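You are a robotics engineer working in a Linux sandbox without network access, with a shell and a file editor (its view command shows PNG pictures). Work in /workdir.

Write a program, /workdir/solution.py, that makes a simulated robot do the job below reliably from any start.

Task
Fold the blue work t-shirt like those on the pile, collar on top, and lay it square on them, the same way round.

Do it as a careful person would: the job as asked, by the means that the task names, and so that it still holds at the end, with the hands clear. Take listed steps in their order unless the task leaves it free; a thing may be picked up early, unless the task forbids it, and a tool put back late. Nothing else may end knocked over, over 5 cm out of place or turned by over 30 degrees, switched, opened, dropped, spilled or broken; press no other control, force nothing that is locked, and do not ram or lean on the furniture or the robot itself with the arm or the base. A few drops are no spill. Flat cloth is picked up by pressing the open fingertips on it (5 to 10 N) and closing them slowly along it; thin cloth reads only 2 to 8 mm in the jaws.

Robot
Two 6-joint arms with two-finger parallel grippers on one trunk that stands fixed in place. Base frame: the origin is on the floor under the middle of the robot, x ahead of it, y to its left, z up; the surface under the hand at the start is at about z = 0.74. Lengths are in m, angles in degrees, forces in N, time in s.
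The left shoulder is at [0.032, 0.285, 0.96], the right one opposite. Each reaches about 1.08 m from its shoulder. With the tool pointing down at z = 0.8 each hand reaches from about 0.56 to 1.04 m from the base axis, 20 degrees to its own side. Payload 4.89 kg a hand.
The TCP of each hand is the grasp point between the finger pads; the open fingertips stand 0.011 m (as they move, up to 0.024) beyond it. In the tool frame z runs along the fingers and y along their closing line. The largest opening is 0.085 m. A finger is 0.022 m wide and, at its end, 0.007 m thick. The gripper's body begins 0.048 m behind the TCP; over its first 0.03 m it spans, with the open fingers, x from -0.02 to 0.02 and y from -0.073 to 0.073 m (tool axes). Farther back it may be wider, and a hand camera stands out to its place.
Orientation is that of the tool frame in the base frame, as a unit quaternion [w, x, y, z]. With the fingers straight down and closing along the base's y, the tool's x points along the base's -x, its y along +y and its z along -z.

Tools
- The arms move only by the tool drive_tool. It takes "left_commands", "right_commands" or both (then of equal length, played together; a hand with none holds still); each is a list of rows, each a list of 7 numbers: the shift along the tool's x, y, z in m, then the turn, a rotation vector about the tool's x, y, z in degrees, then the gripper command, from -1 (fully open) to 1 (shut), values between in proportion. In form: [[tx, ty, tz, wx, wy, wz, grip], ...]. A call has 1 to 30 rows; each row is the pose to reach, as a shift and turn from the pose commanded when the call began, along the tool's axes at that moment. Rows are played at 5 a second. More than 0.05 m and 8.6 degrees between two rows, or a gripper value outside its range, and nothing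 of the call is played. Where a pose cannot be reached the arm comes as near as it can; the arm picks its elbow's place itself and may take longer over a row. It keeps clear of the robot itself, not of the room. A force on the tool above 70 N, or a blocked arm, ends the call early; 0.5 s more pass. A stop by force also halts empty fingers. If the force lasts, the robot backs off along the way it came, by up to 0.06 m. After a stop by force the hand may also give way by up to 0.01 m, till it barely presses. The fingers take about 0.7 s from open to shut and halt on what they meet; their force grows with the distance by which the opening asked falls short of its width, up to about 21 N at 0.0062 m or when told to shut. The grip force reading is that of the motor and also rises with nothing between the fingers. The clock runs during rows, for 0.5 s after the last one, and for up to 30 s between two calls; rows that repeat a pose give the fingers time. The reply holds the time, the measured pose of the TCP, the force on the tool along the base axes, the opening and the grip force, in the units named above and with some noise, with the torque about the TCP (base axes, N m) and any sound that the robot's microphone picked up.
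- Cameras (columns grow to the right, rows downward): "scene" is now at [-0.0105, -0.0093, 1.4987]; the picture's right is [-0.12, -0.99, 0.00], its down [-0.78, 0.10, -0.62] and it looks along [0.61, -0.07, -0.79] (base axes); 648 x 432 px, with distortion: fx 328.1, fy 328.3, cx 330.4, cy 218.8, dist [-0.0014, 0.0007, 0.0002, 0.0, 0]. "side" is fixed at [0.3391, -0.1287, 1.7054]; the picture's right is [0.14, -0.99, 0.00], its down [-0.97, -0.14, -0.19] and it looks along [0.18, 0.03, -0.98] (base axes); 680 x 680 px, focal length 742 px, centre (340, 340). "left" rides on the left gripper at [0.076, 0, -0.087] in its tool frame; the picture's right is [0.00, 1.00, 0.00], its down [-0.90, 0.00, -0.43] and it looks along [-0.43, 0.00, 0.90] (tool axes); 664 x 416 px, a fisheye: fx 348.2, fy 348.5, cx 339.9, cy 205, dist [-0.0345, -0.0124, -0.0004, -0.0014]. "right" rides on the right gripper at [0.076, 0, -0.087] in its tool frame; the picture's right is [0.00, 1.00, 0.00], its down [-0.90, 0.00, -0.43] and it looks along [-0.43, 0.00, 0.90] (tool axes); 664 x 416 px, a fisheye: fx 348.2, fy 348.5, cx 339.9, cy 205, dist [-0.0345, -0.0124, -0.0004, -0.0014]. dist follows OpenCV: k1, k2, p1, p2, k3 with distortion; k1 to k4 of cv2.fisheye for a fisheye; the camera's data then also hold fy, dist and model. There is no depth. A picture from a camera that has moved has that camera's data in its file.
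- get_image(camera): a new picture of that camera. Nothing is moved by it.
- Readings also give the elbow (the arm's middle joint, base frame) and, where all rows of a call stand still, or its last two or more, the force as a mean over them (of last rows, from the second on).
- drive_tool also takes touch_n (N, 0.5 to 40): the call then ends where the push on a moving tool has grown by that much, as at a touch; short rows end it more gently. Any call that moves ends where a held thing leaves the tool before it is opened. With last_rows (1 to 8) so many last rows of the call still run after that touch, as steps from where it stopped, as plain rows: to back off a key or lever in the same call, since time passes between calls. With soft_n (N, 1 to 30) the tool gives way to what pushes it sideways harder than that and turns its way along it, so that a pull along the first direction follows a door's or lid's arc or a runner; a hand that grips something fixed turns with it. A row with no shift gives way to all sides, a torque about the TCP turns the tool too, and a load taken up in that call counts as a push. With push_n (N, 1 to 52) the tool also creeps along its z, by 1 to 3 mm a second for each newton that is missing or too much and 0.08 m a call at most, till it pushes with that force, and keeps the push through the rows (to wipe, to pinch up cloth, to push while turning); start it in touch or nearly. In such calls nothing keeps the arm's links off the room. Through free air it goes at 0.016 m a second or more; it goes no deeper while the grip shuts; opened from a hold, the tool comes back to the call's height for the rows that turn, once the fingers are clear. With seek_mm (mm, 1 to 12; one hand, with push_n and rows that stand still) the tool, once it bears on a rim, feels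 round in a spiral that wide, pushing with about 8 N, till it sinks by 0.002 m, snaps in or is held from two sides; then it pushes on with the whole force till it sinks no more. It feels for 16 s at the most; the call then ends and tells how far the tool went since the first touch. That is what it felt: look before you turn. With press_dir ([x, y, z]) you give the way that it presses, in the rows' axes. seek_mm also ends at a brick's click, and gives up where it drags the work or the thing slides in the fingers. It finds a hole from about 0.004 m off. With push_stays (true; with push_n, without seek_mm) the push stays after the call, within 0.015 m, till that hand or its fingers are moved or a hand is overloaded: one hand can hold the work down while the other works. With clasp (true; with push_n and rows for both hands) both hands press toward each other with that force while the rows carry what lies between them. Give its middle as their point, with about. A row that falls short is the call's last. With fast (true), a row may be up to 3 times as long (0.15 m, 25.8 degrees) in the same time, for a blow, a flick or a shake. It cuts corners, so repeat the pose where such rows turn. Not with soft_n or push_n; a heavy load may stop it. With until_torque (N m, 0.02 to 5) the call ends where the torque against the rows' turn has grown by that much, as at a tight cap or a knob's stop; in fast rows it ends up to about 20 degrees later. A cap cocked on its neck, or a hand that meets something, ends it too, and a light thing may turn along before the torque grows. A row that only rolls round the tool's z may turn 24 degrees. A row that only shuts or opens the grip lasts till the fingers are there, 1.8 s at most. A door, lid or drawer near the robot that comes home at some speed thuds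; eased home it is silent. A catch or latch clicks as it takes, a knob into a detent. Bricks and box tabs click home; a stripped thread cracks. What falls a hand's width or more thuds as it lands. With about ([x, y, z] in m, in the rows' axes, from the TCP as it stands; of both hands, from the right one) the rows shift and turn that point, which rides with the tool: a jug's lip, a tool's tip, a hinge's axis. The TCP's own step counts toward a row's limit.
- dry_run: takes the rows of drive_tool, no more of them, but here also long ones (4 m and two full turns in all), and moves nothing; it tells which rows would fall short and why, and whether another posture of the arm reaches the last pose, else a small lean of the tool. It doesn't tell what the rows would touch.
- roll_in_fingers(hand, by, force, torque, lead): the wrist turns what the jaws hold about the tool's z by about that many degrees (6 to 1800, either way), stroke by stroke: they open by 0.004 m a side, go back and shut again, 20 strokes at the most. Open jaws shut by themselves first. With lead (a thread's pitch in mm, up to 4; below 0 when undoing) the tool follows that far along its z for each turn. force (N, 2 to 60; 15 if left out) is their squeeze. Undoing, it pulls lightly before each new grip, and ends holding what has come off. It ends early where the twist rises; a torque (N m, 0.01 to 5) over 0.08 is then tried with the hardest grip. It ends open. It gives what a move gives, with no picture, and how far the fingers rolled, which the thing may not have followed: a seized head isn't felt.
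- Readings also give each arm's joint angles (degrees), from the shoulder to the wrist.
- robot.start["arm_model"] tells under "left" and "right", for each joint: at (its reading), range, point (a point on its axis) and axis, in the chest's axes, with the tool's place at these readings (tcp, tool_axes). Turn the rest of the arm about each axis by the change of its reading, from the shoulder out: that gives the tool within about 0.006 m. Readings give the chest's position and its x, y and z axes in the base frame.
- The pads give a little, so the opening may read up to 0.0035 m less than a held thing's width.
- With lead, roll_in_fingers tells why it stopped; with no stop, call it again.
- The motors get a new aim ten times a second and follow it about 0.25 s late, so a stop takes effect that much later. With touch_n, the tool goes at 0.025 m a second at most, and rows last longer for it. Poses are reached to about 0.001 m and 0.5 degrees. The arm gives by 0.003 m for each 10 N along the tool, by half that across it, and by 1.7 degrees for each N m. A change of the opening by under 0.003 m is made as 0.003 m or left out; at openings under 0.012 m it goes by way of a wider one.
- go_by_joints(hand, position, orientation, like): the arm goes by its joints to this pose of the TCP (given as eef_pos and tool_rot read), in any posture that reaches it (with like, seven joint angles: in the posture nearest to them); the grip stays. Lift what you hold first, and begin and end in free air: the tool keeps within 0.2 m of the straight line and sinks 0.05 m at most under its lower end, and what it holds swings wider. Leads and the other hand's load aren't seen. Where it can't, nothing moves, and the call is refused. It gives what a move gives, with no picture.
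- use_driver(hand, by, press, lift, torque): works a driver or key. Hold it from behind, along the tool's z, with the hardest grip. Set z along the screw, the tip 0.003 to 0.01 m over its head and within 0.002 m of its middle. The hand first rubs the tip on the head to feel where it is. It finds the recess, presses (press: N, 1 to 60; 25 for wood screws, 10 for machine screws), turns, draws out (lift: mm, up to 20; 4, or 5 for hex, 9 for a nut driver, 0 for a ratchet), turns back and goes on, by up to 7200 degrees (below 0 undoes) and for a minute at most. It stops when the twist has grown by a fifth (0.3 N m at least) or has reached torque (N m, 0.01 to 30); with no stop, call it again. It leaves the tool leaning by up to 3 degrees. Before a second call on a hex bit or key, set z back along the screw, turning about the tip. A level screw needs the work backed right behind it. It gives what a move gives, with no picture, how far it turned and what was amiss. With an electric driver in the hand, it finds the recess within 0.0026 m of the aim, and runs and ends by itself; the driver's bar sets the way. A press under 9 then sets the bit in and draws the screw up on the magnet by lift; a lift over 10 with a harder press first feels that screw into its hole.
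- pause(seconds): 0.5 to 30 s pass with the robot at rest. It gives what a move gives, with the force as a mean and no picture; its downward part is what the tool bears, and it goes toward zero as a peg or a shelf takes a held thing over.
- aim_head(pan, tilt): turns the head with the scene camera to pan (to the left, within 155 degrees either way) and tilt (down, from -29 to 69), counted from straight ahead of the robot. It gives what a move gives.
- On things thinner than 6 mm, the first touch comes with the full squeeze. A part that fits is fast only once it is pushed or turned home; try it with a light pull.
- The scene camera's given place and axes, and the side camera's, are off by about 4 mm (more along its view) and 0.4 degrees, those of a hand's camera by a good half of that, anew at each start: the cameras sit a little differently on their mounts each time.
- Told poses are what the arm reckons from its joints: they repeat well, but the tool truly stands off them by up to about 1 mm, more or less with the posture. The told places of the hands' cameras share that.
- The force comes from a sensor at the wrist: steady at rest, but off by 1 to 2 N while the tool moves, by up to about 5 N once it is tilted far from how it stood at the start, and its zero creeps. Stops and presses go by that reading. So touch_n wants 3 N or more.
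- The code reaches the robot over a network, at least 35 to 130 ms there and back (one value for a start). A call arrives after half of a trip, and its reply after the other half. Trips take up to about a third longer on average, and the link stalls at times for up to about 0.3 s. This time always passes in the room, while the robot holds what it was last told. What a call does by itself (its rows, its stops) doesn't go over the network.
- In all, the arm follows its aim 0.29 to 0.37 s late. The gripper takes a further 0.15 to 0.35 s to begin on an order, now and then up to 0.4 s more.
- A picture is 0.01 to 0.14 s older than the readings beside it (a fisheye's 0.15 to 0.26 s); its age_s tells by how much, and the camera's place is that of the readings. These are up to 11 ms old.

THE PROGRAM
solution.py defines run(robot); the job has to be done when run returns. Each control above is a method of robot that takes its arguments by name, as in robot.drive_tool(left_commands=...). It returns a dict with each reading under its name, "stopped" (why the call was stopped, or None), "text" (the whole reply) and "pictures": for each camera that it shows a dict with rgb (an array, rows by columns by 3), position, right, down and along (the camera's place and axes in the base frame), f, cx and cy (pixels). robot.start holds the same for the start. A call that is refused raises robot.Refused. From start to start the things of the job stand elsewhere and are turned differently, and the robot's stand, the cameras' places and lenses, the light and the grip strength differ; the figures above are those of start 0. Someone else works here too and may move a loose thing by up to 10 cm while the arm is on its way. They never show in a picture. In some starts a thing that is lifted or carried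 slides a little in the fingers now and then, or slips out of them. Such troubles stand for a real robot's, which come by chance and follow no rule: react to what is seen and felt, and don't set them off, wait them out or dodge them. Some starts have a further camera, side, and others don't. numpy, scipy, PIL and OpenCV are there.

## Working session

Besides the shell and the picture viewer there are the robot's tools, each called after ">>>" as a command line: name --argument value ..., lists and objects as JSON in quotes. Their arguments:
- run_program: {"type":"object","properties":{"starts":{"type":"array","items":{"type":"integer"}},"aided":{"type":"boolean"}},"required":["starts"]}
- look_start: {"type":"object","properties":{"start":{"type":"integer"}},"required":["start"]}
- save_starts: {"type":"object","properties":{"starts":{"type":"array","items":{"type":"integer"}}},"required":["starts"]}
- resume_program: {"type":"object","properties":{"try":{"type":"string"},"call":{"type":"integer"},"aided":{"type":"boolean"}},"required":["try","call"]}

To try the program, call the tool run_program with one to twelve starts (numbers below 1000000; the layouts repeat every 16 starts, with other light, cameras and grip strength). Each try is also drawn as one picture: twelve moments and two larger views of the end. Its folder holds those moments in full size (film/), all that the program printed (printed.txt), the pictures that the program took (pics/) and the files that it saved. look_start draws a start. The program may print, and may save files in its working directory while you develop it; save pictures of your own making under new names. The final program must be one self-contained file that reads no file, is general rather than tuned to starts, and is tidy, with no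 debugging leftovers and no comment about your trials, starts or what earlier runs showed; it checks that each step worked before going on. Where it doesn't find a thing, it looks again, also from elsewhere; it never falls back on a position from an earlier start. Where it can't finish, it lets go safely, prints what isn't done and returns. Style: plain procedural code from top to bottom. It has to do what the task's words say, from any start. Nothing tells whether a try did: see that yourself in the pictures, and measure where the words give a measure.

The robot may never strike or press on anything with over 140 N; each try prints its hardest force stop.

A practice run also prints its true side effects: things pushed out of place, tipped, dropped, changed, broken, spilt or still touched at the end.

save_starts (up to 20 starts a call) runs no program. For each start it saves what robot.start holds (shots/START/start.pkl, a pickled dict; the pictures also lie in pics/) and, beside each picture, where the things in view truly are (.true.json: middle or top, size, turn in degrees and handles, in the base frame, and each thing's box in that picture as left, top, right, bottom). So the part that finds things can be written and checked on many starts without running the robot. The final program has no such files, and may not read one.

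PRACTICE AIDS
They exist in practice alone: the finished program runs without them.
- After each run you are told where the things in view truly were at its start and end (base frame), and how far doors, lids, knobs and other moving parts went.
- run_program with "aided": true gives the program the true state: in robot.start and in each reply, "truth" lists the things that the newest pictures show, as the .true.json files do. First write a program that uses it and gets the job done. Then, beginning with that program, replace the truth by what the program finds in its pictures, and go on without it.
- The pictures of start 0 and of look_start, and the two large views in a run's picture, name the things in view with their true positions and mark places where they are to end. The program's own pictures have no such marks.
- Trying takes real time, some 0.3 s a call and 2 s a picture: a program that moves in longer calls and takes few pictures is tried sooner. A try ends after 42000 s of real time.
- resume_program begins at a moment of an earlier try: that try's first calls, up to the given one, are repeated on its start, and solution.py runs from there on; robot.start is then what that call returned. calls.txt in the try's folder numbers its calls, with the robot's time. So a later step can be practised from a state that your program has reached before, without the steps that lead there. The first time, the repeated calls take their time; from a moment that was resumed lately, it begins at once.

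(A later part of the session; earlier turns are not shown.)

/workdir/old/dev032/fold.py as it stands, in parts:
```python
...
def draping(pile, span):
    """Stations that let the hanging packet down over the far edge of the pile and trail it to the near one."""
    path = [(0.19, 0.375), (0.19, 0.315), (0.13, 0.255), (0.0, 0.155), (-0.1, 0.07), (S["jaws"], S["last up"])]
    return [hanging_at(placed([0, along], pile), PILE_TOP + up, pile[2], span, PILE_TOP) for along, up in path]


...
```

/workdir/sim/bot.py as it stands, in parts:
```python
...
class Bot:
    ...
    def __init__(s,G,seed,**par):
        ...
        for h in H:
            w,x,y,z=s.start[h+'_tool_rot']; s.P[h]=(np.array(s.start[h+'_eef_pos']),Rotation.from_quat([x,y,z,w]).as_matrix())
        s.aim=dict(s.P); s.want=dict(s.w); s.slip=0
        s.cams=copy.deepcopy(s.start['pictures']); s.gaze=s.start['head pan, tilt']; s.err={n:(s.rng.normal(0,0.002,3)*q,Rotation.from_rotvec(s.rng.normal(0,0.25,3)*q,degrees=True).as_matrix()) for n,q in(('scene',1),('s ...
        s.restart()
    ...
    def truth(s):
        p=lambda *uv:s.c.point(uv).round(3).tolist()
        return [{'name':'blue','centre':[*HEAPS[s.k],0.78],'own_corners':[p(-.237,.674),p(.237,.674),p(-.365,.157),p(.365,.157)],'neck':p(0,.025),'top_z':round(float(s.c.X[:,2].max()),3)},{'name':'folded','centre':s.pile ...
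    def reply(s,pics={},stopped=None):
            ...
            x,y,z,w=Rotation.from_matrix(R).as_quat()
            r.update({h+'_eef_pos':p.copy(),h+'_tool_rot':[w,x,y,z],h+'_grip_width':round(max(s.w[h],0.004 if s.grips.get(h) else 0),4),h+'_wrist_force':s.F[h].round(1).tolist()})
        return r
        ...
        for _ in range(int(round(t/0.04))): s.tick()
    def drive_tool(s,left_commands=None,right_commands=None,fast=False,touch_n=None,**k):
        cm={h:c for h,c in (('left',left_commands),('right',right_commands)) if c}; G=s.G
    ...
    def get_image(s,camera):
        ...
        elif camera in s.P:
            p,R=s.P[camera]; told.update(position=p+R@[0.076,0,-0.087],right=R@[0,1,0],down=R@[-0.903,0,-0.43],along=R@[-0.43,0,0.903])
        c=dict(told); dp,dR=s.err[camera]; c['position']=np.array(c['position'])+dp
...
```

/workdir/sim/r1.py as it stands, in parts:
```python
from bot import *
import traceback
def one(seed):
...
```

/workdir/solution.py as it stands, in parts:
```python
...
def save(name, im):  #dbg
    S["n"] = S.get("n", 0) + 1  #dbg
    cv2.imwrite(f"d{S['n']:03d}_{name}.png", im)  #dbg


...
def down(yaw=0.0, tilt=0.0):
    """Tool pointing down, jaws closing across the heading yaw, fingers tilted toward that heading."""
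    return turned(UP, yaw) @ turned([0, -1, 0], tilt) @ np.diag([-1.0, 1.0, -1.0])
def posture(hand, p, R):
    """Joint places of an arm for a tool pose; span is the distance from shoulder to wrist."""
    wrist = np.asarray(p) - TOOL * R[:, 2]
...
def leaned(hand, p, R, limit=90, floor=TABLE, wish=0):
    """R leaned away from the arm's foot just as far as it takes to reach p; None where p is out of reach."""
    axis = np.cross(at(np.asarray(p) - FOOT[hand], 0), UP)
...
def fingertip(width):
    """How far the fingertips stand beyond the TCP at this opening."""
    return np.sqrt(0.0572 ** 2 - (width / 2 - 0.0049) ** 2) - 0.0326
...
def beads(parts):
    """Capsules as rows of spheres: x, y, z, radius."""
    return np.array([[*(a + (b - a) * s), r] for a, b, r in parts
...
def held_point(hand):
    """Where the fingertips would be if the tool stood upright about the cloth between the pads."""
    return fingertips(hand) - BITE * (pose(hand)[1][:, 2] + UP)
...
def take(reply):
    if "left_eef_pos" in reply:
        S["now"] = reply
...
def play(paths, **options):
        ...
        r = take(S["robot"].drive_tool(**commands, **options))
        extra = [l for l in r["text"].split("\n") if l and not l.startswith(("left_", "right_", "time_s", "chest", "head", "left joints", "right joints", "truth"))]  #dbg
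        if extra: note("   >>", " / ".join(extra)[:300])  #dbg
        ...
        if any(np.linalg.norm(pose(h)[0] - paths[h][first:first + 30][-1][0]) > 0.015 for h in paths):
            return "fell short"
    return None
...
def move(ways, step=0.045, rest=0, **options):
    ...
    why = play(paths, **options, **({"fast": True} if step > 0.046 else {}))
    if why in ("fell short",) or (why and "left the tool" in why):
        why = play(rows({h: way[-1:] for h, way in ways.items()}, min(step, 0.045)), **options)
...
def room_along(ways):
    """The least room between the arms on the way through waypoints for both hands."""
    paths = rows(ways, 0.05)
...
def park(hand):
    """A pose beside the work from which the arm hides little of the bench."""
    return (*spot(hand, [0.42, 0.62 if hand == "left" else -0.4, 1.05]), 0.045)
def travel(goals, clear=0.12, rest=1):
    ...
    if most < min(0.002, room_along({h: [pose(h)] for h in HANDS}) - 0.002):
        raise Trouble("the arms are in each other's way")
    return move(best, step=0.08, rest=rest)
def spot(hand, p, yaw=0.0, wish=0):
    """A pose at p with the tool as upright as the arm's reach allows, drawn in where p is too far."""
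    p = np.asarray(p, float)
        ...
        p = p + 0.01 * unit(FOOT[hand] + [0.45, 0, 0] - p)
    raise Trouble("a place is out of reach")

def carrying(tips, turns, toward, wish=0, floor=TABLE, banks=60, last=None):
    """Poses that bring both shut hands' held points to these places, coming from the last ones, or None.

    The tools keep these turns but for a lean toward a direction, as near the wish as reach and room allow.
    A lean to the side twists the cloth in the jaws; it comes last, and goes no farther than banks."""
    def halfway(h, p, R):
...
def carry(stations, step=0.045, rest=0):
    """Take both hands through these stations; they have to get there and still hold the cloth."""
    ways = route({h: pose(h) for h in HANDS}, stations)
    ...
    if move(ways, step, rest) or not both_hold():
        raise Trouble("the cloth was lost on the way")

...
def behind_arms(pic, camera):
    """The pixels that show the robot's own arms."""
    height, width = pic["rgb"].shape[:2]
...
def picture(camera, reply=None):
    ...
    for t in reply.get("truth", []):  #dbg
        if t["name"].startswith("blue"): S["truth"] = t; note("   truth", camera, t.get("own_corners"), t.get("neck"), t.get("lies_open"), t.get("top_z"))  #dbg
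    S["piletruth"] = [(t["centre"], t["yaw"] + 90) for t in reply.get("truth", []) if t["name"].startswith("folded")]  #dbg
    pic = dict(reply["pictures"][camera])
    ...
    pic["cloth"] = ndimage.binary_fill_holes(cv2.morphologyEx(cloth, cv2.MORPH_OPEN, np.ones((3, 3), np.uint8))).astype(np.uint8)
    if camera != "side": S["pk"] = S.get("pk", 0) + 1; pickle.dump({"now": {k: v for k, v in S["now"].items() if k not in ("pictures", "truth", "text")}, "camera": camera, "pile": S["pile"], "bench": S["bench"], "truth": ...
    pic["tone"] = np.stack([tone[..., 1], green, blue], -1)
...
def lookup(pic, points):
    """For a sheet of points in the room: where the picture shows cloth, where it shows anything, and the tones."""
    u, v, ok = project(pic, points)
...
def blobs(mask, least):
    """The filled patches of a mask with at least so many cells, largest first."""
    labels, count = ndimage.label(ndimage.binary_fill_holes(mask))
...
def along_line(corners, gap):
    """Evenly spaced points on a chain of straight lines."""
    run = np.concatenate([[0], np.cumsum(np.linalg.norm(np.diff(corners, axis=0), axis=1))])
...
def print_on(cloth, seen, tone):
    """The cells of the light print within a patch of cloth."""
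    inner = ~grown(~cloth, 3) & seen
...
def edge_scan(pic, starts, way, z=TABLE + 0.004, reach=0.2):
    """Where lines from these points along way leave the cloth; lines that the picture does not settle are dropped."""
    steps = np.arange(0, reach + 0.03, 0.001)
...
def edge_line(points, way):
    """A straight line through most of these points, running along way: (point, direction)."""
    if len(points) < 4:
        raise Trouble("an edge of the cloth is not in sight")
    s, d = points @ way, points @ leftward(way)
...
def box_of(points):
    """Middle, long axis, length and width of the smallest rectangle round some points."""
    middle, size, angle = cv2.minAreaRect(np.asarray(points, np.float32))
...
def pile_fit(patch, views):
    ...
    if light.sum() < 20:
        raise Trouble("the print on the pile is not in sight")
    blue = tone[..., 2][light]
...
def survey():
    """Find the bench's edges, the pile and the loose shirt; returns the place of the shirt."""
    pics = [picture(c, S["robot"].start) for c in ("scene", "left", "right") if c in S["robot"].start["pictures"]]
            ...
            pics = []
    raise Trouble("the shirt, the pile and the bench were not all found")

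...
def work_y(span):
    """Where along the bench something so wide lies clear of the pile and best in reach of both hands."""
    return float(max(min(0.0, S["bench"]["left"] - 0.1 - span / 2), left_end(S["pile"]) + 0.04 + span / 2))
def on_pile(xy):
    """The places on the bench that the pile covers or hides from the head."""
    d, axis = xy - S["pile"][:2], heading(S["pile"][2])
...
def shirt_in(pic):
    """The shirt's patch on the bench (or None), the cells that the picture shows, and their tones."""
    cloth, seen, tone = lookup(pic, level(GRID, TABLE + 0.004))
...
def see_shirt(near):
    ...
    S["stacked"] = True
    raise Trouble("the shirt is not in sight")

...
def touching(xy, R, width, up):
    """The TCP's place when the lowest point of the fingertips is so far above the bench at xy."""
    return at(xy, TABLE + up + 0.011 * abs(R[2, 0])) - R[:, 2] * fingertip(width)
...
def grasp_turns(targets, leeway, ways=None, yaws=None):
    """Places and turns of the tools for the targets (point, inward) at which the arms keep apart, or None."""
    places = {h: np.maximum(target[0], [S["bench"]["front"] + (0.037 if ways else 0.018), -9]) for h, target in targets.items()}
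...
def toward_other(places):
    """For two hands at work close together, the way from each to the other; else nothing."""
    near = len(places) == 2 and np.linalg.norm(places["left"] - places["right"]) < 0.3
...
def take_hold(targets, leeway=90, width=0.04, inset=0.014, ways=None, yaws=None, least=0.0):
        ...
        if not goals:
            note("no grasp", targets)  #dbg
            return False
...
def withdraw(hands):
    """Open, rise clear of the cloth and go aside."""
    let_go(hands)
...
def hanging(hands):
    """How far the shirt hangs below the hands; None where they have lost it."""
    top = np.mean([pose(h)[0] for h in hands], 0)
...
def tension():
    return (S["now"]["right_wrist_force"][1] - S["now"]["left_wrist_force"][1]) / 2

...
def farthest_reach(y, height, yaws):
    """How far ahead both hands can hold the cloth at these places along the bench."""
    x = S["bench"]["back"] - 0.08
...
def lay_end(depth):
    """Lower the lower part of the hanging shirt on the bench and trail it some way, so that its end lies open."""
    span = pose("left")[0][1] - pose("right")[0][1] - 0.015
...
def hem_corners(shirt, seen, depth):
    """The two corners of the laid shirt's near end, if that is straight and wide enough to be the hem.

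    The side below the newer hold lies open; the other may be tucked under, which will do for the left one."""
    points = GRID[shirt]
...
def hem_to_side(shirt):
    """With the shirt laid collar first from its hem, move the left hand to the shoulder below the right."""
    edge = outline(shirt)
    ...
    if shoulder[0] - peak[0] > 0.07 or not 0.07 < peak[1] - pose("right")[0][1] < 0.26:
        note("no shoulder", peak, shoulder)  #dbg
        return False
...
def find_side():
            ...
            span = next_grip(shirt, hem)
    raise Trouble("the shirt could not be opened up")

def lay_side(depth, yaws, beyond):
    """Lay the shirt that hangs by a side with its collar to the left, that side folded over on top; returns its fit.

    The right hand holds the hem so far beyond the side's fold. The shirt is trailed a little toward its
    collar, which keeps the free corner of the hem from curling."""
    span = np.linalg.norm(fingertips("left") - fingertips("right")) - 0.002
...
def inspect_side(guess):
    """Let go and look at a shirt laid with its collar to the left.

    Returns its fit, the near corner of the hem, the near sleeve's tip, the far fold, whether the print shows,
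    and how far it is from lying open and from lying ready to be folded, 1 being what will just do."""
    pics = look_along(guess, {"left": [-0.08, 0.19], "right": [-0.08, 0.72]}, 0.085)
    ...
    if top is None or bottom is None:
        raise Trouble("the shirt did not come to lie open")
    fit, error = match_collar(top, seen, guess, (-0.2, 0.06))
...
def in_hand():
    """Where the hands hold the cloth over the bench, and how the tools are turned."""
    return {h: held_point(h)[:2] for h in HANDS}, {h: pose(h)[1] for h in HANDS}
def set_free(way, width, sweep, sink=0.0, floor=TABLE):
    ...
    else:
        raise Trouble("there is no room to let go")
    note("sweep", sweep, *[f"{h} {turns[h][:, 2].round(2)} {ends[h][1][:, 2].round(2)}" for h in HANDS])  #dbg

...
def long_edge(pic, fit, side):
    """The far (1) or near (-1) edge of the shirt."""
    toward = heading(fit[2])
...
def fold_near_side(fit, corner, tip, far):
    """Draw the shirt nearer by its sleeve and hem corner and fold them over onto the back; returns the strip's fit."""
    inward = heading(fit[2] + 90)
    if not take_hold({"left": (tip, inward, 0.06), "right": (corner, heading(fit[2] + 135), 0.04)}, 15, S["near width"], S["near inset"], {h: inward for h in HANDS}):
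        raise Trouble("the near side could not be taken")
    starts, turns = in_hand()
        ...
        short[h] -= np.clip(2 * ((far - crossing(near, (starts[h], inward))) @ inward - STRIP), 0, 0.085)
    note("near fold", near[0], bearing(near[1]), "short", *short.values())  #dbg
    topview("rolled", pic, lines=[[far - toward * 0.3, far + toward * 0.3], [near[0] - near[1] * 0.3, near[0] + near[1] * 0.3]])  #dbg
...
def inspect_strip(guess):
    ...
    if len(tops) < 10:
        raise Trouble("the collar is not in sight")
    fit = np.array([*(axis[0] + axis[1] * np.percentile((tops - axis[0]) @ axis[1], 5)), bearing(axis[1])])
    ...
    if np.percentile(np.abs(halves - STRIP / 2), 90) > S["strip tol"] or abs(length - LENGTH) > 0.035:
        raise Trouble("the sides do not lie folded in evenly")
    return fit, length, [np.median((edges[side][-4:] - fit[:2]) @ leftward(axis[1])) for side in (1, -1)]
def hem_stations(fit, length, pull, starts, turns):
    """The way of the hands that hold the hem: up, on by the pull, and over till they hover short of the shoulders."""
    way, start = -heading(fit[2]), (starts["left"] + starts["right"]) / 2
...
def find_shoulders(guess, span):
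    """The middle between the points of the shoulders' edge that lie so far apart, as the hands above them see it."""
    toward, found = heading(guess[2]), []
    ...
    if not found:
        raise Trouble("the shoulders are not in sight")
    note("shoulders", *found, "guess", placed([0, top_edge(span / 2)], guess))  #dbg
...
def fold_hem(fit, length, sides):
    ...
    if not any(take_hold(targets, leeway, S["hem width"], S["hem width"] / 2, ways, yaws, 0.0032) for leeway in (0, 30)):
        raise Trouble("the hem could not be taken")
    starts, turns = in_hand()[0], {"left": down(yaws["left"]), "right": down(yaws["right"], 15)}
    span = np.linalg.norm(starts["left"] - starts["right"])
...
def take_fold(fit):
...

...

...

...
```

```bash
cd /workdir && cp solution.py old/ref035.py && cp -r dev old/dev035 && mkdir -p src && cat > src/a.py <<'E'
"""Fold the loose t-shirt and lay it on the pile.

The hands pass the shirt from hold to hold till it lies flat with its print down, fold in its sides, fold the hem
up to the shoulders and let the packet down on the pile with the collar on top. A pile that only one hand can
reach is pushed nearer for that and put back afterwards. A result that is not neat is taken up and done again.
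"""
import time, pickle  #dbg
from itertools import islice, product

import cv2
import numpy as np
from numpy.linalg import norm
from scipy import ndimage
from scipy.spatial.transform import Rotation

HANDS = ("left", "right")
OTHER = {"left": "right", "right": "left"}
OUT = {"left": 1.0, "right": -1.0}
UP = np.array([0.0, 0.0, 1.0])
TIME_LIMIT = 1700
TIME_LIMIT = 800  #dbg

# The robot: the arms' links and feet, the head, and how far up the fingers cloth is held.
UPPER, FORE, OFFSET, WRIST, TOOL = 0.425, 0.392, 0.127, 0.1, 0.242
FOOT = {"left": np.array([0.06, 0.42, 0.96]), "right": np.array([0.06, -0.42, 0.96])}
HEAD = np.array([-0.03, 0.0, 1.48])
BITE = 0.011
LEFT_HAND_LEAST_Y = -0.25

# The bench, and the cells into which pictures of it are drawn.
TABLE = 0.74
CELL = 0.003
GRID = np.stack(np.meshgrid(np.arange(0.1, 1.6, CELL), np.arange(-1.4, 1.3, CELL), indexing="ij"), -1)

# Half of the flat shirt's outline from the middle of the neck to the middle of the hem: across, down from the top.
PATTERN = np.array([(0, 0.018), (0.025, 0.016), (0.05, 0.01), (0.072, 0), (0.21, 0.064), (0.372, 0.155), (0.3, 0.277),
                    (0.24, 0.262), (0.238, 0.675), (0, 0.675)])
HALF_BODY, LENGTH = PATTERN[-2]
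SLEEVE_TIP = PATTERN[5]
COLLAR_DEPTH = 0.105

# A folded shirt, and by how much a neat one may differ from it.
FOLDED_WIDTH, FOLDED_LENGTH = 0.286, 0.372
PILE_TOP = TABLE + 0.04
NEAT = 0.025

# The sides are folded in somewhat farther than on the pile, since they widen again while the shirt hangs.
STRIP = 0.264
SIDE_FOLD = STRIP / 2 + 0.002
HEM_BELOW_TOP = 0.035
FOLD_GRIP = STRIP / 2 - 0.036

# The search radius of a target that may as well be an edge as a corner.
ANY_TIP = 0.1

# The robot, its latest readings and what has been found out so far.
S = {}


class Trouble(Exception):
    """A step did not work."""


def note(*a):  #dbg
    with open("log.txt", "a") as f:  #dbg
        print(*[np.round(x, 3).tolist() if isinstance(x, (np.ndarray, float)) else x for x in a], file=f)  #dbg
def save(name, im):  #dbg
    S["n"] = S.get("n", 0) + 1  #dbg
    cv2.imwrite(f"d{S['n']:03d}_{name}.png", im)  #dbg
def watch_hands(name):  #dbg
    for h in HANDS: save(h + "_" + name, picture(h)["rgb"][..., ::-1])  #dbg
def watch(name, point):  #dbg
    save("head_" + name, head_picture(point)["rgb"][..., ::-1])  #dbg
def topview(name, pic, marks=(), lines=(), z=TABLE + 0.004, other=None):  #dbg
    G = GRID[:400, 130:830]; im, best = np.zeros(G.shape[:2] + (3,), "u1"), np.full(G.shape[:2], 99.0)  #dbg
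    for q in [pic] + [other] * (other is not None):  #dbg
        u, v, ok = project(q, level(G, z)); u[~ok] = -9  #dbg
        cost = norm(level(G, z) - q["position"], axis=-1) + 100 * ~ok + 5 * cv2.remap(q["arms"], u.astype("f4"), v.astype("f4"), cv2.INTER_NEAREST)  #dbg
        im[cost < best] = cv2.remap(q["rgb"][..., ::-1].copy(), u.astype("f4"), v.astype("f4"), cv2.INTER_LINEAR)[cost < best]; best = np.minimum(best, cost)  #dbg
    px = lambda m: (int(cell_of(m)[1]) - 130, int(cell_of(m)[0]))  #dbg
    for m in marks: cv2.circle(im, px(m), 3, (0, 0, 255), 1)  #dbg
    for l in lines: cv2.polylines(im, [np.array([px(m) for m in l], np.int32)], True, (0, 255, 255), 1)  #dbg
    save(name, im[::-1, ::-1])  #dbg
# ---------------------------------------------------------------- geometry

def unit(v):
    v = np.asarray(v, float)
    return v / (norm(v) + 1e-12)


def heading(deg):
    return np.array([np.cos(np.radians(deg)), np.sin(np.radians(deg))])


def bearing(v):
    return float(np.degrees(np.arctan2(v[1], v[0])))


def wrap(deg, period=360.0):
    return (deg + period / 2) % period - period / 2


def leftward(v):
    return np.array([-v[1], v[0]])


def at(xy, z):
    return np.array([xy[0], xy[1], z])


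def level(xy, z):
    return np.concatenate([xy, np.full(xy.shape[:-1] + (1,), z)], -1)


def turned(axis, deg):
    return Rotation.from_rotvec(unit(axis) * np.radians(deg)).as_matrix()


def placed(points, fit):
    """Points (across, along) on the bench for a fit: x and y of their origin and the bearing of along.

    A shirt's fit runs from the middle of its top to the hem, the pile's from its middle to the collar."""
    points, along = np.asarray(points, float), heading(fit[2])
    return np.asarray(fit[:2]) + points[..., :1] * leftward(along) + points[..., 1:] * along


def placed_row(first, last, fit, count=12):
    return placed(np.linspace(first, last, count), fit)


def along_line(corners, spacing):
    """Evenly spaced points on a chain of straight lines."""
    lengths = np.concatenate([[0], np.cumsum(norm(np.diff(corners, axis=0), axis=1))])
    s = np.linspace(0, lengths[-1], int(lengths[-1] / spacing) + 1)
    return np.stack([np.interp(s, lengths, corners[:, k]) for k in (0, 1)], -1)


def crossing(first, second):
    """Where two lines (point, direction) meet."""
    return first[0] + first[1] * np.linalg.solve(np.column_stack([first[1], -second[1]]), second[0] - first[0])[0]


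def farthest(points, way, depth=0.012):
    """The tip of a patch of points in a direction."""
    along = points @ way
    return points[(along > along.max() - depth) & (norm(points - points[along.argmax()], axis=1) < 0.04)].mean(0)


def box_of(points):
    """Middle, long axis, length and width of the smallest rectangle round some points."""
    middle, size, angle = cv2.minAreaRect(np.asarray(points, np.float32))
    return np.array(middle, float), heading(angle + (90 if size[0] < size[1] else 0)), max(size), min(size)


# ---------------------------------------------------------------- the arms

def down(yaw=0.0, tilt=0.0):
    """Tool pointing down, jaws closing across the heading yaw, fingers tilted toward that heading."""
    return turned(UP, yaw) @ turned([0, -1, 0], tilt) @ np.diag([-1.0, 1.0, -1.0])


def yaw_of(R):
    return bearing(R[:, 1]) - 90


def fingertip(width):
    """How far the fingertips stand beyond the TCP at this opening."""
    return np.sqrt(0.0572 ** 2 - (width / 2 - 0.0049) ** 2) - 0.0326


def posture(hand, p, R):
    """Joint places of an arm for a tool pose; span is the distance from shoulder to wrist."""
    wrist = np.asarray(p) - TOOL * R[:, 2]
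    d = wrist - FOOT[hand]
    pan = np.arctan2(d[1], d[0]) + OUT[hand] * np.arcsin(OFFSET / max(np.hypot(d[0], d[1]), OFFSET))
    ahead = np.array([np.cos(pan), np.sin(pan), 0.0])
    across = np.cross(UP, ahead)
    link = unit(np.cross(R[:, 2], across))
    cuff = wrist - WRIST * link
    r, h = (cuff - FOOT[hand]) @ ahead, cuff[2] - FOOT[hand][2]
    span = np.hypot(r, h)
    rise = np.arctan2(h, r) + np.arccos(np.clip((UPPER ** 2 + span ** 2 - FORE ** 2) / (2 * UPPER * span), -1, 1))
    roll = np.degrees(np.arctan2(-R[:, 0] @ np.cross(link, R[:, 2]), -R[:, 0] @ link))
    return {"span": span, "roll": roll, "wrist": wrist, "cuff": cuff, "inward": -OUT[hand] * across,
            "elbow": FOOT[hand] + UPPER * (np.cos(rise) * ahead + np.sin(rise) * UP)}


def limbs(hand, p, R, width):
    """The arm as capsules (end, end, radius): four of the fingers, three of the hand, then on to the foot."""
    a = posture(hand, p, R)
    side, foot, elbow, cuff = a["inward"], FOOT[hand], a["elbow"], a["cuff"]
    half, z = width / 2, R[:, 2]
    parts = []
    for y in (R[:, 1], -R[:, 1]):
        parts += [(p + y * (half + 0.004) + z * (fingertip(width) - 0.006), p + y * (half + 0.008) - z * 0.02, 0.015),
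                  (p + y * (half + 0.015) - z * 0.03, p + y * (half / 2 + 0.03) - z * 0.08, 0.024)]
    return parts + [(p - z * 0.07, p - z * 0.1, 0.035), (p - z * 0.095, p - z * 0.095 + R[:, 0] * 0.08, 0.026),
                    (a["wrist"] - z * 0.02, p - z * 0.09, 0.052), (cuff, a["wrist"], 0.06),
                    (cuff - side * OFFSET, cuff + side * 0.02, 0.058), (elbow, cuff - side * OFFSET, 0.058),
                    (elbow + side * 0.16, elbow, 0.075), (foot + side * 0.138, elbow + side * 0.131, 0.066),
                    (foot, foot + side * 0.17, 0.075), (foot - UP * 0.15, foot, 0.08)]


def beads(parts):
    """Capsules as rows of spheres: x, y, z, radius."""
    return np.array([[*(a + (b - a) * s), r] for a, b, r in parts
                     for s in np.linspace(0, 1, int(norm(b - a) / (0.6 * r)) + 2)])


def gap(a, b):
    """The least room between two sets of spheres."""
    return float((norm(a[:, None, :3] - b[None, :, :3], axis=-1) - a[:, None, 3] - b[None, :, 3]).min())


def reaches(hand, p, R, floor=TABLE):
    """Whether an arm can take a pose with its hand above the floor and its links clear of pile, walls and trunk."""
    a = posture(hand, p, R)
    if not (0.175 <= a["span"] <= 0.803 and abs(a["roll"]) < 168):
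        return False
    back, right = S["bench"].get("back", np.inf), S["bench"].get("right", -np.inf)
    for k, (*ends, radius) in enumerate(limbs(hand, p, R, 0.045)[4:10]):
        lowest = floor + 0.006 if k < 3 else PILE_TOP + 0.02
        if any(min(z - lowest, back - 0.02 - x, y - right, np.hypot(x, y) - 0.08) < radius for x, y, z in ends):
            return False
    return True


def leaned(hand, p, R, limit=90):
    """R leaned away from the arm's foot just as far as it takes to reach p; None where p is out of reach."""
    axis = np.cross(at(np.asarray(p) - FOOT[hand], 0), UP)
    for angle in sorted(range(-30, limit + 1, 2), key=abs):
        if reaches(hand, p, turned(axis, angle) @ R):
            return turned(axis, angle) @ R
    return None


def spot(hand, p, yaw=0.0):
    """A pose at p with the tool as upright as the arm's reach allows, drawn in where p is too far."""
    p = np.asarray(p, float)
    for _ in range(60):
        R = leaned(hand, p, down(yaw))
        if R is not None:
            return p, R
        p = p + 0.01 * unit(FOOT[hand] + [0.45, 0, 0] - p)
    raise Trouble("a place is out of reach")


def park(hand):
    """A pose beside the work from which the arm hides little of the bench."""
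    return (*spot(hand, [0.42, 0.62 if hand == "left" else -0.4, 1.05]), 0.045)


def best_pair(options, width, before):
    """Of each hand's options (cost, place, turn) the cheapest two that keep the arms apart, or None.

    They also have to keep apart at the poses that the function before gives for them."""
    arms = {}
    pairs = product(*([(h, k) for k in range(len(options[h]))] for h in HANDS))
    for pair in sorted(pairs, key=lambda keys: sum(options[h][k][0] for h, k in keys)):
        for h, k in pair:
            if (h, k) not in arms:
                _, p, R = options[h][k]
                arms[h, k] = [beads(limbs(h, *one, width)) for one in ((p, R), before(h, p, R))]
        if all(gap(a, b) > 0.02 for a, b in zip(arms[pair[0]], arms[pair[1]])):
            return {h: options[h][k][1:] for h, k in pair}
    return None


# ---------------------------------------------------------------- readings

def take(reply):
    """Keep the readings of a reply."""
    if "left_eef_pos" in reply:
        S["now"] = reply
    return reply


def time_left():
    return TIME_LIMIT - S["now"]["time_s"]


def pose(hand):
    w, x, y, z = S["now"][hand + "_tool_rot"]
    return np.array(S["now"][hand + "_eef_pos"], float), Rotation.from_quat([x, y, z, w]).as_matrix()


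def fingertips(hand):
    p, R = pose(hand)
    return p + R[:, 2] * fingertip(0.0)


def held_point(hand):
    """Where the fingertips would be if the tool stood upright about the cloth between the pads."""
    return fingertips(hand) - BITE * (pose(hand)[1][:, 2] + UP)


def in_hand():
    """Where the hands hold the cloth over the bench, and how the tools are turned."""
    return {h: held_point(h)[:2] for h in HANDS}, {h: pose(h)[1] for h in HANDS}


def opening(hand):
    return S["now"][hand + "_grip_width"]


def holds(hand):
    return S["jaw"][hand] == 0 and opening(hand) > 0.0012


def both_hold():
    return all(holds(h) for h in HANDS)


def tension():
    """The force with which the cloth draws the hands toward each other."""
    return (S["now"]["right_wrist_force"][1] - S["now"]["left_wrist_force"][1]) / 2


# ---------------------------------------------------------------- motion

def commands(hand, path):
    """Rows (place, turn, opening) as the robot takes them: from the tool's present pose."""
    p0, R0 = pose(hand)
    found, last = [], np.zeros(3)
    for p, R, width in path:
        spin = Rotation.from_matrix(R0.T @ R).as_rotvec(degrees=True)
        last = spin - 360 * unit(spin) if norm(spin - last) > 180 else spin
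        found.append([float(v) for v in (*R0.T @ (p - p0), *last, np.clip(1 - 2 * width / 0.085, -1, 1))])
    return found


def play(paths, **options):
    """Play rows (place, turn, opening) for one or both hands; returns why it stopped, if it did."""
    for first in range(0, len(next(iter(paths.values()))), 30):
        parts = {h: path[first:first + 30] for h, path in paths.items()}
        t0 = time.time()  #dbg
        reply = take(S["robot"].drive_tool(**{h + "_commands": commands(h, parts[h]) for h in parts}, **options))
        S["jaw"].update({h: part[-1][2] for h, part in parts.items()})
        extra = [l for l in reply["text"].split("\n") if l and not l.startswith(("left_", "right_", "time_s", "chest", "head", "left joints", "right joints", "truth"))]  #dbg
        if extra: note("   >>", " / ".join(extra)[:300])  #dbg
        note(f"t={reply['time_s']:.1f} n={len(next(iter(parts.values())))} real={time.time() - t0:.0f}", *[f"| {h[0]} {np.round(reply[h+'_eef_pos'],3)} F{reply[h+'_wrist_force']} w={reply[h+'_grip_width']}" for h in HANDS])  #dbg
        if reply["stopped"]:
            return reply["stopped"]
        if any(norm(pose(h)[0] - part[-1][0]) > 0.015 for h, part in parts.items()):
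            return "fell short"
    return None


def spin_between(hand, p0, R0, p, R):
    """The turn from one pose to another, the long way round where the short one passes the wrist's stop."""
    spin = Rotation.from_matrix(R0.T @ R).as_rotvec()
    first, middle, last = (posture(hand, p0 + (p - p0) * s, R0 @ Rotation.from_rotvec(spin * s).as_matrix())["roll"]
                           for s in (0, 0.5, 1))
    return spin - 2 * np.pi * unit(spin) if abs(middle - (first + last) / 2) > 130 else spin


def rows(ways, step):
    """Rows from the present poses through waypoints (place, turn[, opening]), the hands in step."""
    last = {h: pose(h) for h in ways}
    width = dict(S["jaw"])
    paths = {h: [] for h in ways}
    for k in range(len(next(iter(ways.values())))):
        legs, count = {}, 1
        for h, way in ways.items():
            (p0, R0), (p, R) = last[h], way[k][:2]
            width[h] = way[k][2] if len(way[k]) > 2 else width[h]
            spin = spin_between(h, p0, R0, p, R)
            count = max(count, int(np.ceil(max(norm(p - p0) / step, np.degrees(norm(spin)) / max(7.8, 170 * step)))))
            legs[h], last[h] = (p0, R0, p, spin), (p, R)
        for h, (p0, R0, p, spin) in legs.items():
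            paths[h] += [(p0 + (p - p0) * s, R0 @ Rotation.from_rotvec(spin * s).as_matrix(), width[h])
                         for s in np.arange(1, count + 1) / count]
    return paths


def move(ways, step=0.045, rest=0, **options):
    """Go through waypoints in rows of this length and wait there for some rows; returns why it stopped, if it did."""
    paths = {h: path + path[-1:] * rest for h, path in rows(ways, step).items()}
    why = play(paths, **options, **({"fast": True} if step > 0.046 else {}))
    if why and (why == "fell short" or "left the tool" in why):
        why = play(rows({h: way[-1:] for h, way in ways.items()}, min(step, 0.045)), **options)
    return why


def room_along(ways):
    """The least room between the arms on the way through waypoints for both hands."""
    paths = rows(ways, 0.05)
    return min(gap(beads(limbs("left", *a)), beads(limbs("right", *b))) for a, b in zip(paths["left"], paths["right"]))


def travel(goals, clear=0.12, rest=1):
    """Raise open hands clear of the cloth and take them to their goals (place, turn, opening), the arms apart."""
    options = {}
    for h in HANDS:
        p, R = pose(h)
        high = p + R[:, 2] * max(TABLE + clear - p[2], 0) / min(R[2, 2], -0.5)
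        turn = leaned(h, high, R)
        risen = (high, R if turn is None else turn)
        if h in goals:
            options[h] = [[risen, via, goals[h]] for via in (goals[h], risen, park(h))]
        else:
            options[h] = [[(p, R)] * 3] + ([] if holds(h) else [[risen, park(h), park(h)]])
    best, most = None, -np.inf
    for ks in sorted(product(*(range(len(options[h])) for h in HANDS)), key=sum):
        ways = {h: options[h][k][:3 if any(ks) else 2] for h, k in zip(HANDS, ks)}
        room = room_along(ways)
        if room > most + 0.002:
            best, most = {h: ways[h] for h, k in zip(HANDS, ks) if k or h in goals}, room
        if most > 0.015:
            break
    if most <= 0.015 or any(ks): note("travel", ks, most)  #dbg
    if most < min(0.002, room_along({h: [pose(h)] for h in HANDS}) - 0.002):
        raise Trouble("the arms are in each other's way")
    return move(best, step=0.08, rest=rest)


def set_jaws(hands, width):
    play({h: [(*pose(h), width)] for h in hands})


def let_go(hands):
    if any(S["jaw"][h] < 0.02 for h in hands):
        set_jaws(hands, 0.045)


def withdraw(hands):
    """Open, rise clear of the cloth and go aside."""
    let_go(hands)
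    travel({h: park(h) for h in hands}, 0.16, 0)


def carrying(tips, turns, toward, wish=0, floor=TABLE, banks=60, last=None):
    """Poses that bring both shut hands' held points to these places, coming from the last ones, or None.

    The tools keep these turns but for a lean toward a direction, as near the wish as reach and room allow.
    A lean to the side twists the cloth in the jaws; it comes last, and goes no farther than banks."""
    def halfway(h, p, R):
        return ((p + last[h][0]) / 2, Rotation.from_matrix([R, last[h][1]]).mean().as_matrix()) if last else (p, R)

    def gets_there(h, p, R):
        if R[2, 2] > -0.3 or not reaches(h, p, R, floor):
            return False
        way = [posture(h, *one) for one in (last[h] if last else (p, R), halfway(h, p, R), (p, R))]
        return way[1]["span"] < 0.81 and np.ptp([a["roll"] for a in way]) < 150

    toward, options = at(toward, 0), {}
    for h in HANDS:
        if norm(tips[h] - FOOT[h]) > 1.14:
            return None
        leans = []
        for lean, bank in product(range(-60, 71, 10), range(-banks, banks + 1, 10)):
            R = turned(np.cross(UP, toward), lean) @ turned(toward, bank) @ turns[h]
            change = np.degrees(np.arccos(min(R[:, 2] @ last[h][1][:, 2], 1))) if last else 0
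            p = tips[h] + BITE * UP - R[:, 2] * (fingertip(0.0) - BITE)
            leans.append((abs(lean - wish) + bank ** 2 / 2 + change / 2, p, R))
        options[h] = list(islice((o for o in sorted(leans, key=lambda o: o[0]) if gets_there(h, *o[1:])), 40))
    return best_pair(options, 0.03, halfway)


def route(start, stations):
    """Both hands' poses from the start's through stations that are given as for carrying; None if there is no way."""
    poses = [start]
    for station in stations:
        poses.append(carrying(*station, last=poses[-1]))
        if poses[-1] is None:
            return None
    return {h: [both[h] for both in poses[1:]] for h in HANDS}


def carry(stations, step=0.045, rest=0):
    """Take both hands through these stations; they have to get there and still hold the cloth."""
    ways = route({h: pose(h) for h in HANDS}, stations)
    if ways is None:
        raise Trouble("a place is out of reach")
    if move(ways, step, rest) or not both_hold():
        raise Trouble("the cloth was lost on the way")


# ---------------------------------------------------------------- pictures

def project(pic, points):
    """The columns and rows at which a picture shows points of the room, and whether it does."""
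    d = (points - np.asarray(pic["position"])).astype(np.float32)
    x, y, z = (d @ np.asarray(pic[k], np.float32) for k in ("right", "down", "along"))
    k = pic.get("dist")
    if pic.get("model") == "fisheye":
        r = np.hypot(x, y) + 1e-9
        t = np.arctan2(r, z)
        s = t * np.polyval([k[3], k[2], k[1], k[0], 1], t * t) / r
        u, v, ok = x * s, y * s, t < 0.98
    else:
        u, v = x / np.maximum(z, 0.02), y / np.maximum(z, 0.02)
        r2 = u * u + v * v
        ok = (z > 0.02) & (r2 < 4)
        if k is not None:
            s = np.polyval([k[4], k[1], k[0], 1], r2)
            u, v = (u * s + 2 * k[2] * u * v + k[3] * (r2 + 2 * u * u),
                    v * s + k[2] * (r2 + 2 * v * v) + 2 * k[3] * u * v)
    u, v = u * pic["f"] + pic["cx"], v * pic.get("fy", pic["f"]) + pic["cy"]
    height, width = pic["rgb"].shape[:2]
    return u, v, ok & (u >= 1) & (v >= 1) & (u <= width - 2) & (v <= height - 2)


def rays(pic, u, v):
    """The directions in which pixels look."""
    x, y = (u - pic["cx"]) / pic["f"], (v - pic["cy"]) / pic.get("fy", pic["f"])
    z = np.ones_like(x)
    if pic.get("model") == "fisheye":
        k, t = pic["dist"], np.linspace(0, 1.4, 200)
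        r = np.hypot(x, y) + 1e-9
        t = np.interp(r, t * np.polyval([k[3], k[2], k[1], k[0], 1], t * t), t)
        x, y, z = x / r * np.sin(t), y / r * np.sin(t), np.cos(t)
    d = np.stack([x, y, z], -1) @ np.array([pic["right"], pic["down"], pic["along"]])
    return d / norm(d, axis=-1, keepdims=True)


def behind_arms(pic, camera):
    """The pixels that show the robot's own arms."""
    height, width = pic["rgb"].shape[:2]
    d = rays(pic, *np.meshgrid(np.arange(1.5, width, 4), np.arange(1.5, height, 4))).astype(np.float32)
    hit = np.zeros(d.shape[:2], bool)
    for hand in HANDS:
        parts = limbs(hand, *pose(hand), opening(hand))
        for bead in beads(parts[:5] if hand == camera else parts):
            c = (bead[:3] - pic["position"]).astype(np.float32)
            hit |= d @ c > np.sqrt(max(c @ c - bead[3] ** 2, 0))
    return cv2.resize(hit.astype(np.uint8), (width, height), interpolation=cv2.INTER_NEAREST)


def picture(camera, reply=None):
    """A picture with its blue cloth and the arms marked, and its tones: lightness, green over red, blue over green."""
    reply = reply or take(S["robot"].get_image(camera=camera))
    for t in reply.get("truth", []):  #dbg
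        if t["name"].startswith("blue"): S["truth"] = t; note("   truth", camera, t.get("own_corners"), t.get("neck"), t.get("lies_open"), t.get("top_z"))  #dbg
    S["piletruth"] = [(t["centre"], t["yaw"] + 90) for t in reply.get("truth", []) if t["name"].startswith("folded")]  #dbg
    pic = dict(reply["pictures"][camera])
    tone = np.log(cv2.GaussianBlur(pic["rgb"].astype(np.float32), (0, 0), 0.9) + 4)
    blue, green = tone[..., 2] - tone[..., 1], tone[..., 1] - tone[..., 0]
    cloth = ((blue - 0.6 * green > 0.08) & (blue > 0.11)).astype(np.uint8)
    cloth = cv2.morphologyEx(cloth, cv2.MORPH_OPEN, np.ones((3, 3), np.uint8))
    pic["cloth"] = ndimage.binary_fill_holes(cloth).astype(np.uint8)
    pic["arms"] = behind_arms(pic, camera)
    pic["tone"] = np.stack([tone[..., 1], green, blue], -1)
    S["pk"] = S.get("pk", 0) + 1; pickle.dump({"now": {k: v for k, v in S["now"].items() if k not in ("pictures", "truth", "text")}, "camera": camera, "pile": S["pile"], "bench": S["bench"], "truth": S.get("truth"), "pos": pic["position"], "piletruth": S.get("piletruth"), "pic": {**reply["pictures"][camera], "rgb": cv2.imencode(".png", pic["rgb"])[1]}}, open(f"p{S['pk']:03d}_{camera}.pkl", "wb")); note("   pic", S["pk"], camera); S["dbgpic"] = pic  #dbg
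    return pic


def head_picture(point):
    """A picture by the head as it looks at a point."""
    d = np.asarray(point, float) - HEAD
    pan, tilt = bearing(d), float(np.clip(np.degrees(np.arctan2(-d[2], np.hypot(d[0], d[1]))), -25, 68))
    if S["gaze"] is None or norm(S["gaze"] - [pan, tilt]) > 4:
        take(S["robot"].aim_head(pan=pan, tilt=tilt))
        S["gaze"] = np.array([pan, tilt])
    return picture("scene")


def lookup(pic, points):
    """For a sheet of points in the room: where the picture shows cloth, where it shows anything, and the tones."""
    u, v, ok = project(pic, points)
    u, v = u.astype(np.float32), v.astype(np.float32)
    seen = ok & (cv2.remap(pic["arms"] * 255, u, v, cv2.INTER_LINEAR) == 0)
    cloth = seen & (cv2.remap(pic["cloth"] * 255, u, v, cv2.INTER_LINEAR) > 127)
    return cloth, seen, cv2.remap(pic["tone"], u, v, cv2.INTER_LINEAR)


def blobs(mask, least):
    """The filled patches of a mask with at least so many cells, largest first."""
    labels, count = ndimage.label(ndimage.binary_fill_holes(mask))
    sizes = np.bincount(labels.ravel(), minlength=count + 1)
    return [labels == k for k in np.argsort(-sizes) if k and sizes[k] >= least]


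def grown(mask, cells):
    return cv2.dilate(mask.astype(np.uint8), cv2.getStructuringElement(cv2.MORPH_ELLIPSE, (2 * cells + 1,) * 2)) > 0


def cell_of(xy):
    cell = np.round((np.asarray(xy)[:2] - GRID[0, 0]) / CELL).astype(int)
    return tuple(np.clip(cell, 0, np.array(GRID.shape[:2]) - 1))


def print_on(cloth, seen, tone):
    """The cells of the light print within a patch of cloth."""
    inner = ~grown(~cloth, 3) & seen
    return inner & (tone[..., 0] > np.median(tone[..., 0][cloth]) + 0.55)


def outline(patch):
    """Evenly spaced points round a patch of cells."""
    contours = cv2.findContours(patch.astype(np.uint8), cv2.RETR_EXTERNAL, cv2.CHAIN_APPROX_NONE)[0]
    contour = max(contours, key=len)[:, 0]
    points = ndimage.gaussian_filter1d(GRID[contour[:, 1], contour[:, 0]], 1.0, axis=0, mode="wrap")
    return along_line(np.concatenate([points, points[:1]]), 0.004)[:-1]


def bends(edge):
    """The angle by which an outline turns at each point, positive at outer corners."""
    before, after = edge - np.roll(edge, 5, 0), np.roll(edge, -5, 0) - edge
    return np.degrees(np.arctan2(before[:, 0] * after[:, 1] - before[:, 1] * after[:, 0], (before * after).sum(1)))


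def edge_scan(pic, starts, way, z=TABLE + 0.004, reach=0.2):
    """Where lines from these points along way leave the cloth; lines that the picture does not settle are dropped."""
    steps = np.arange(0, reach + 0.03, 0.001)
    cloth, seen, _ = lookup(pic, level(starts[:, None] + steps[:, None] * way, z))
    bare = ndimage.minimum_filter1d(~cloth, 31, axis=1, origin=-15)
    bare &= ndimage.minimum_filter1d(seen, 11, axis=1, origin=-5)
    ends = bare.argmax(1)
    good = bare.any(1) & (ends > 3) & cloth[np.arange(len(starts)), ends - 2]
    return (starts + steps[ends, None] * way)[good]


def edge_line(points, way):
    """A straight line through most of these points, running along way: (point, direction)."""
    if len(points) < 4:
        raise Trouble("an edge of the cloth is not in sight")
    s, d = points @ way, points @ leftward(way)
    i, j = np.triu_indices(len(s), len(s) // 3)
    slope = np.median((d[j] - d[i]) / (s[j] - s[i]))
    return way * s.mean() + leftward(way) * np.median(d - slope * (s - s.mean())), unit(way + slope * leftward(way))


# ---------------------------------------------------------------- the bench and what is on it

def bench_edges(pic, seed):
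    """Keep the first long, straight colour edges in each direction from a point on the bench."""
    cloth, seen, tone = lookup(pic, level(GRID, TABLE))
    tone = cv2.GaussianBlur(tone * np.float32([1, 4, 2]), (0, 0), 1)
    tone[grown(cloth | ~seen, 7)] = np.nan
    i, j = cell_of(seed)
    bands = tone[:, max(j - 100, 0):j + 100], tone[max(i - 50, 0):i + 130].transpose(1, 0, 2)
    for name, axis, way in (("front", 0, -1), ("back", 0, 1), ("right", 1, -1), ("left", 1, 1)):
        jumps = norm(bands[axis][6:] - bands[axis][:-6], axis=-1)
        strong = np.nan_to_num(jumps) > 0.22
        valid = np.isfinite(jumps).sum(1)
        edge = (valid > 30) & (strong.sum(1) > np.maximum(0.6 * valid, 0 if name == "left" else 50))
        order = np.arange((i, j)[axis], len(jumps)) if way > 0 else np.arange((i, j)[axis] - 6, -1, -1)
        blind = np.cumsum(valid[order] <= 30) * CELL
        found = order[edge[order] & (blind < 0.03)]
        if len(found):
            value = GRID[0, 0, axis] + (found[0] + 3 + 2 * way) * CELL
            S["bench"][name] = (min if way > 0 else max)(value, S["bench"].get(name, value))


def pile_fit(patch, views):
    """The pile's fit; the yellow of the print lies toward the collar from the white."""
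    def print_seen(view):
        return print_on(patch, *view[1:]).sum() if (view[1] & patch).sum() > 0.7 * patch.sum() else 0

    middle, axis = box_of(GRID[patch])[:2]
    _, seen, tone = max(views, key=print_seen)
    light = print_on(patch, seen, tone)
    if light.sum() < 20:
        return None
    blue = tone[..., 2][light]
    lead = -np.mean((blue - blue.mean()) * (GRID[light] @ axis))
    note("lead", lead, light.sum())  #dbg
    return np.array([*middle, bearing(axis * np.sign(lead))])


def survey():
    """Find the bench's edges, the pile and the loose shirt; returns the place of the shirt."""
    start = S["robot"].start
    pics = [picture(camera, start) for camera in ("scene", "left", "right") if camera in start["pictures"]]
    scenes = pics[:1]
    ways = {"left": [park("left")], "right": [(*spot("right", [0.5, -0.3, 1.2]), 0.045)]}
    for attempt in range(6):
        move(ways)
        scenes += [head_picture([0.7, y, TABLE]) for y in (0.4, -0.35)]
        pics += scenes[-2:] + [picture("right")]
        views = [lookup(pic, level(GRID, TABLE + 0.02)) for pic in pics]
        seen = np.any([v[1] for v in views], 0)
        cloth = seen & np.all([v[0] | ~v[1] for v in views], 0)
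        found = blobs(cloth, 0.004 / CELL ** 2)
        whole = [b for b in found if (grown(b, 3) & ~seen).sum() < 60 and b.sum() * CELL ** 2 > 0.02]
        fill = [b.sum() * CELL ** 2 / np.prod(box_of(GRID[b])[2:]) for b in whole]
        note("survey", [(np.round(GRID[b].mean(0), 3).tolist(), round(b.sum() * CELL ** 2, 3)) for b in found], np.array(fill))  #dbg
        if len(whole) >= 2 and max(fill) > 0.85:
            S["pile"] = pile_fit(whole.pop(int(np.argmax(fill))), views)
            heap = GRID[whole[0]].mean(0)
            for pic in scenes:
                bench_edges(pic, heap)
            note("pile", S["pile"], "bench", {k: round(float(v), 3) for k, v in S["bench"].items()})  #dbg
            if S["pile"] is not None and {"front", "back", "left"} <= set(S["bench"]):
                return heap
        unseen = [grown(b, 3) & ~seen for b in found]
        unseen = [GRID[u].mean(0) for u in unseen if u.sum() >= 60]
        goal = unseen[0] if unseen else np.array([0.55, (-0.6, 0.0)[attempt % 2]])
        ways = {"right": [spot("right", at(goal + [0.05, 0], 1.15))],
                "left": [spot("left", [0.55, (0.3, 0.7)[attempt % 2], 1.1])]}
        if attempt == 2:
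            pics = []
    raise Trouble("the shirt, the pile and the bench were not all found")


def left_end(pile):
    return placed([FOLDED_WIDTH / 2, 0], pile)[1] + FOLDED_LENGTH / 2 * abs(heading(pile[2])[1])


def work_y(span):
    """Where along the bench something so wide lies clear of the pile and best in reach of both hands."""
    return float(max(min(0.0, S["bench"]["left"] - 0.1 - span / 2), left_end(S["pile"]) + 0.04 + span / 2))


def work_x():
    """How far ahead both hands work best on a shirt with its sides folded in."""
    return max(S["bench"]["front"] + FOLDED_WIDTH / 2 + 0.025, 0.61)


def on_pile(xy):
    """The places on the bench that the pile covers or hides from the head."""
    d, axis = xy - S["pile"][:2], heading(S["pile"][2])
    along, across = np.abs(d @ axis - 0.03), np.abs(d @ leftward(axis) + 0.02)
    return (along < FOLDED_LENGTH / 2 + 0.06) & (across < FOLDED_WIDTH / 2 + 0.05)


def on_bench(xy):
    """The places on the bench, or just beside it, where the loose shirt may show."""
    bench, x, y = S["bench"], xy[..., 0], xy[..., 1]
    return (x > bench["front"] - 0.1) & (x < bench["back"] + 0.2) & (y < bench["left"] + 0.05) & ~on_pile(xy)


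def shirt_in(pic):
    """The shirt's patch on the bench (or None), the cells that the picture shows, and their tones."""
    cloth, seen, tone = lookup(pic, level(GRID, TABLE + 0.004))
    free = on_bench(GRID)
    found = blobs(cloth & free, 0.004 / CELL ** 2)
    return (found[0] if found else None), seen & free, tone


def see_shirt():
    """The shirt's patch on the bench as the head sees it, and the cells that it sees."""
    for aside in (0.0, 0.4, -0.4):
        shirt, seen, _ = shirt_in(head_picture(at(S["shirt"] + [0, aside], TABLE)))
        if shirt is not None:
            S["shirt"] = GRID[shirt].mean(0)
            return shirt, seen
    S["may be on pile"] = True
    raise Trouble("the shirt is not in sight")


E
cat > src/b.py <<'E'
# ---------------------------------------------------------------- taking hold of cloth

def touching(xy, R, width, up):
    """The TCP's place when the lowest point of the fingertips is so far above the bench at xy."""
    return at(xy, TABLE + up + 0.011 * abs(R[2, 0])) - R[:, 2] * fingertip(width)


def toward_other(places):
    """For two hands at work close together, the way from each to the other; else nothing."""
    near = len(places) == 2 and norm(places["left"] - places["right"]) < 0.3
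    return {h: unit(places[OTHER[h]] - places[h])[:2] if near else np.zeros(2) for h in places}


def grasps(hand, xy, yaw, leeway, either_way=True):
    """The options (cost, place, turn) to put both fingertips on the bench at xy, the jaws closing about across yaw."""
    pan, found = bearing(xy - FOOT[hand][:2]), []
    pan = pan + np.clip(wrap(yaw_of(pose(hand)[1]) - pan), -45, 45) if either_way else yaw
    for turn, tilt in product(range(-leeway, leeway + 1, 15), range(-40, 41, 10)):
        R = down(pan + wrap(yaw + turn - pan, 180), tilt)
        supported = xy[0] - 0.03 * abs(R[0, 1]) > S["bench"]["front"] + 0.005
        if supported and all(reaches(hand, touching(xy, R, 0.04, up), R) for up in (0, 0.12)):
            found.append((abs(turn) + 1.2 * abs(tilt), touching(xy, R, 0.04, 0.03), R))
    return found


def grasp_goals(targets, leeway, way=None, yaw=None):
    """Places and turns of the tools for the targets (point, inward) at which the arms keep apart, or None."""
    least_x = S["bench"]["front"] + (0.018 if way is None else 0.037)
    places = {h: np.maximum(target[0], [least_x, -np.inf]) for h, target in targets.items()}
    options = {h: [(0, *pose(h))] for h in HANDS}
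    for h, inner in toward_other(places).items():
        if way is None:
            options[h] = grasps(h, places[h] + 0.018 * inner, bearing(targets[h][1]), leeway)
        else:
            options[h] = grasps(h, places[h], bearing(way) + 90 if yaw is None else yaw, leeway, yaw is None)
    poses = best_pair(options, 0.045, lambda h, p, R: (p + 0.09 * UP * (h in targets), R))
    return poses and {h: (places[h], poses[h][1]) for h in targets}


def hover(goals, width):
    """Bring open hands above their goals (place, turn); returns why they stopped, if they did."""
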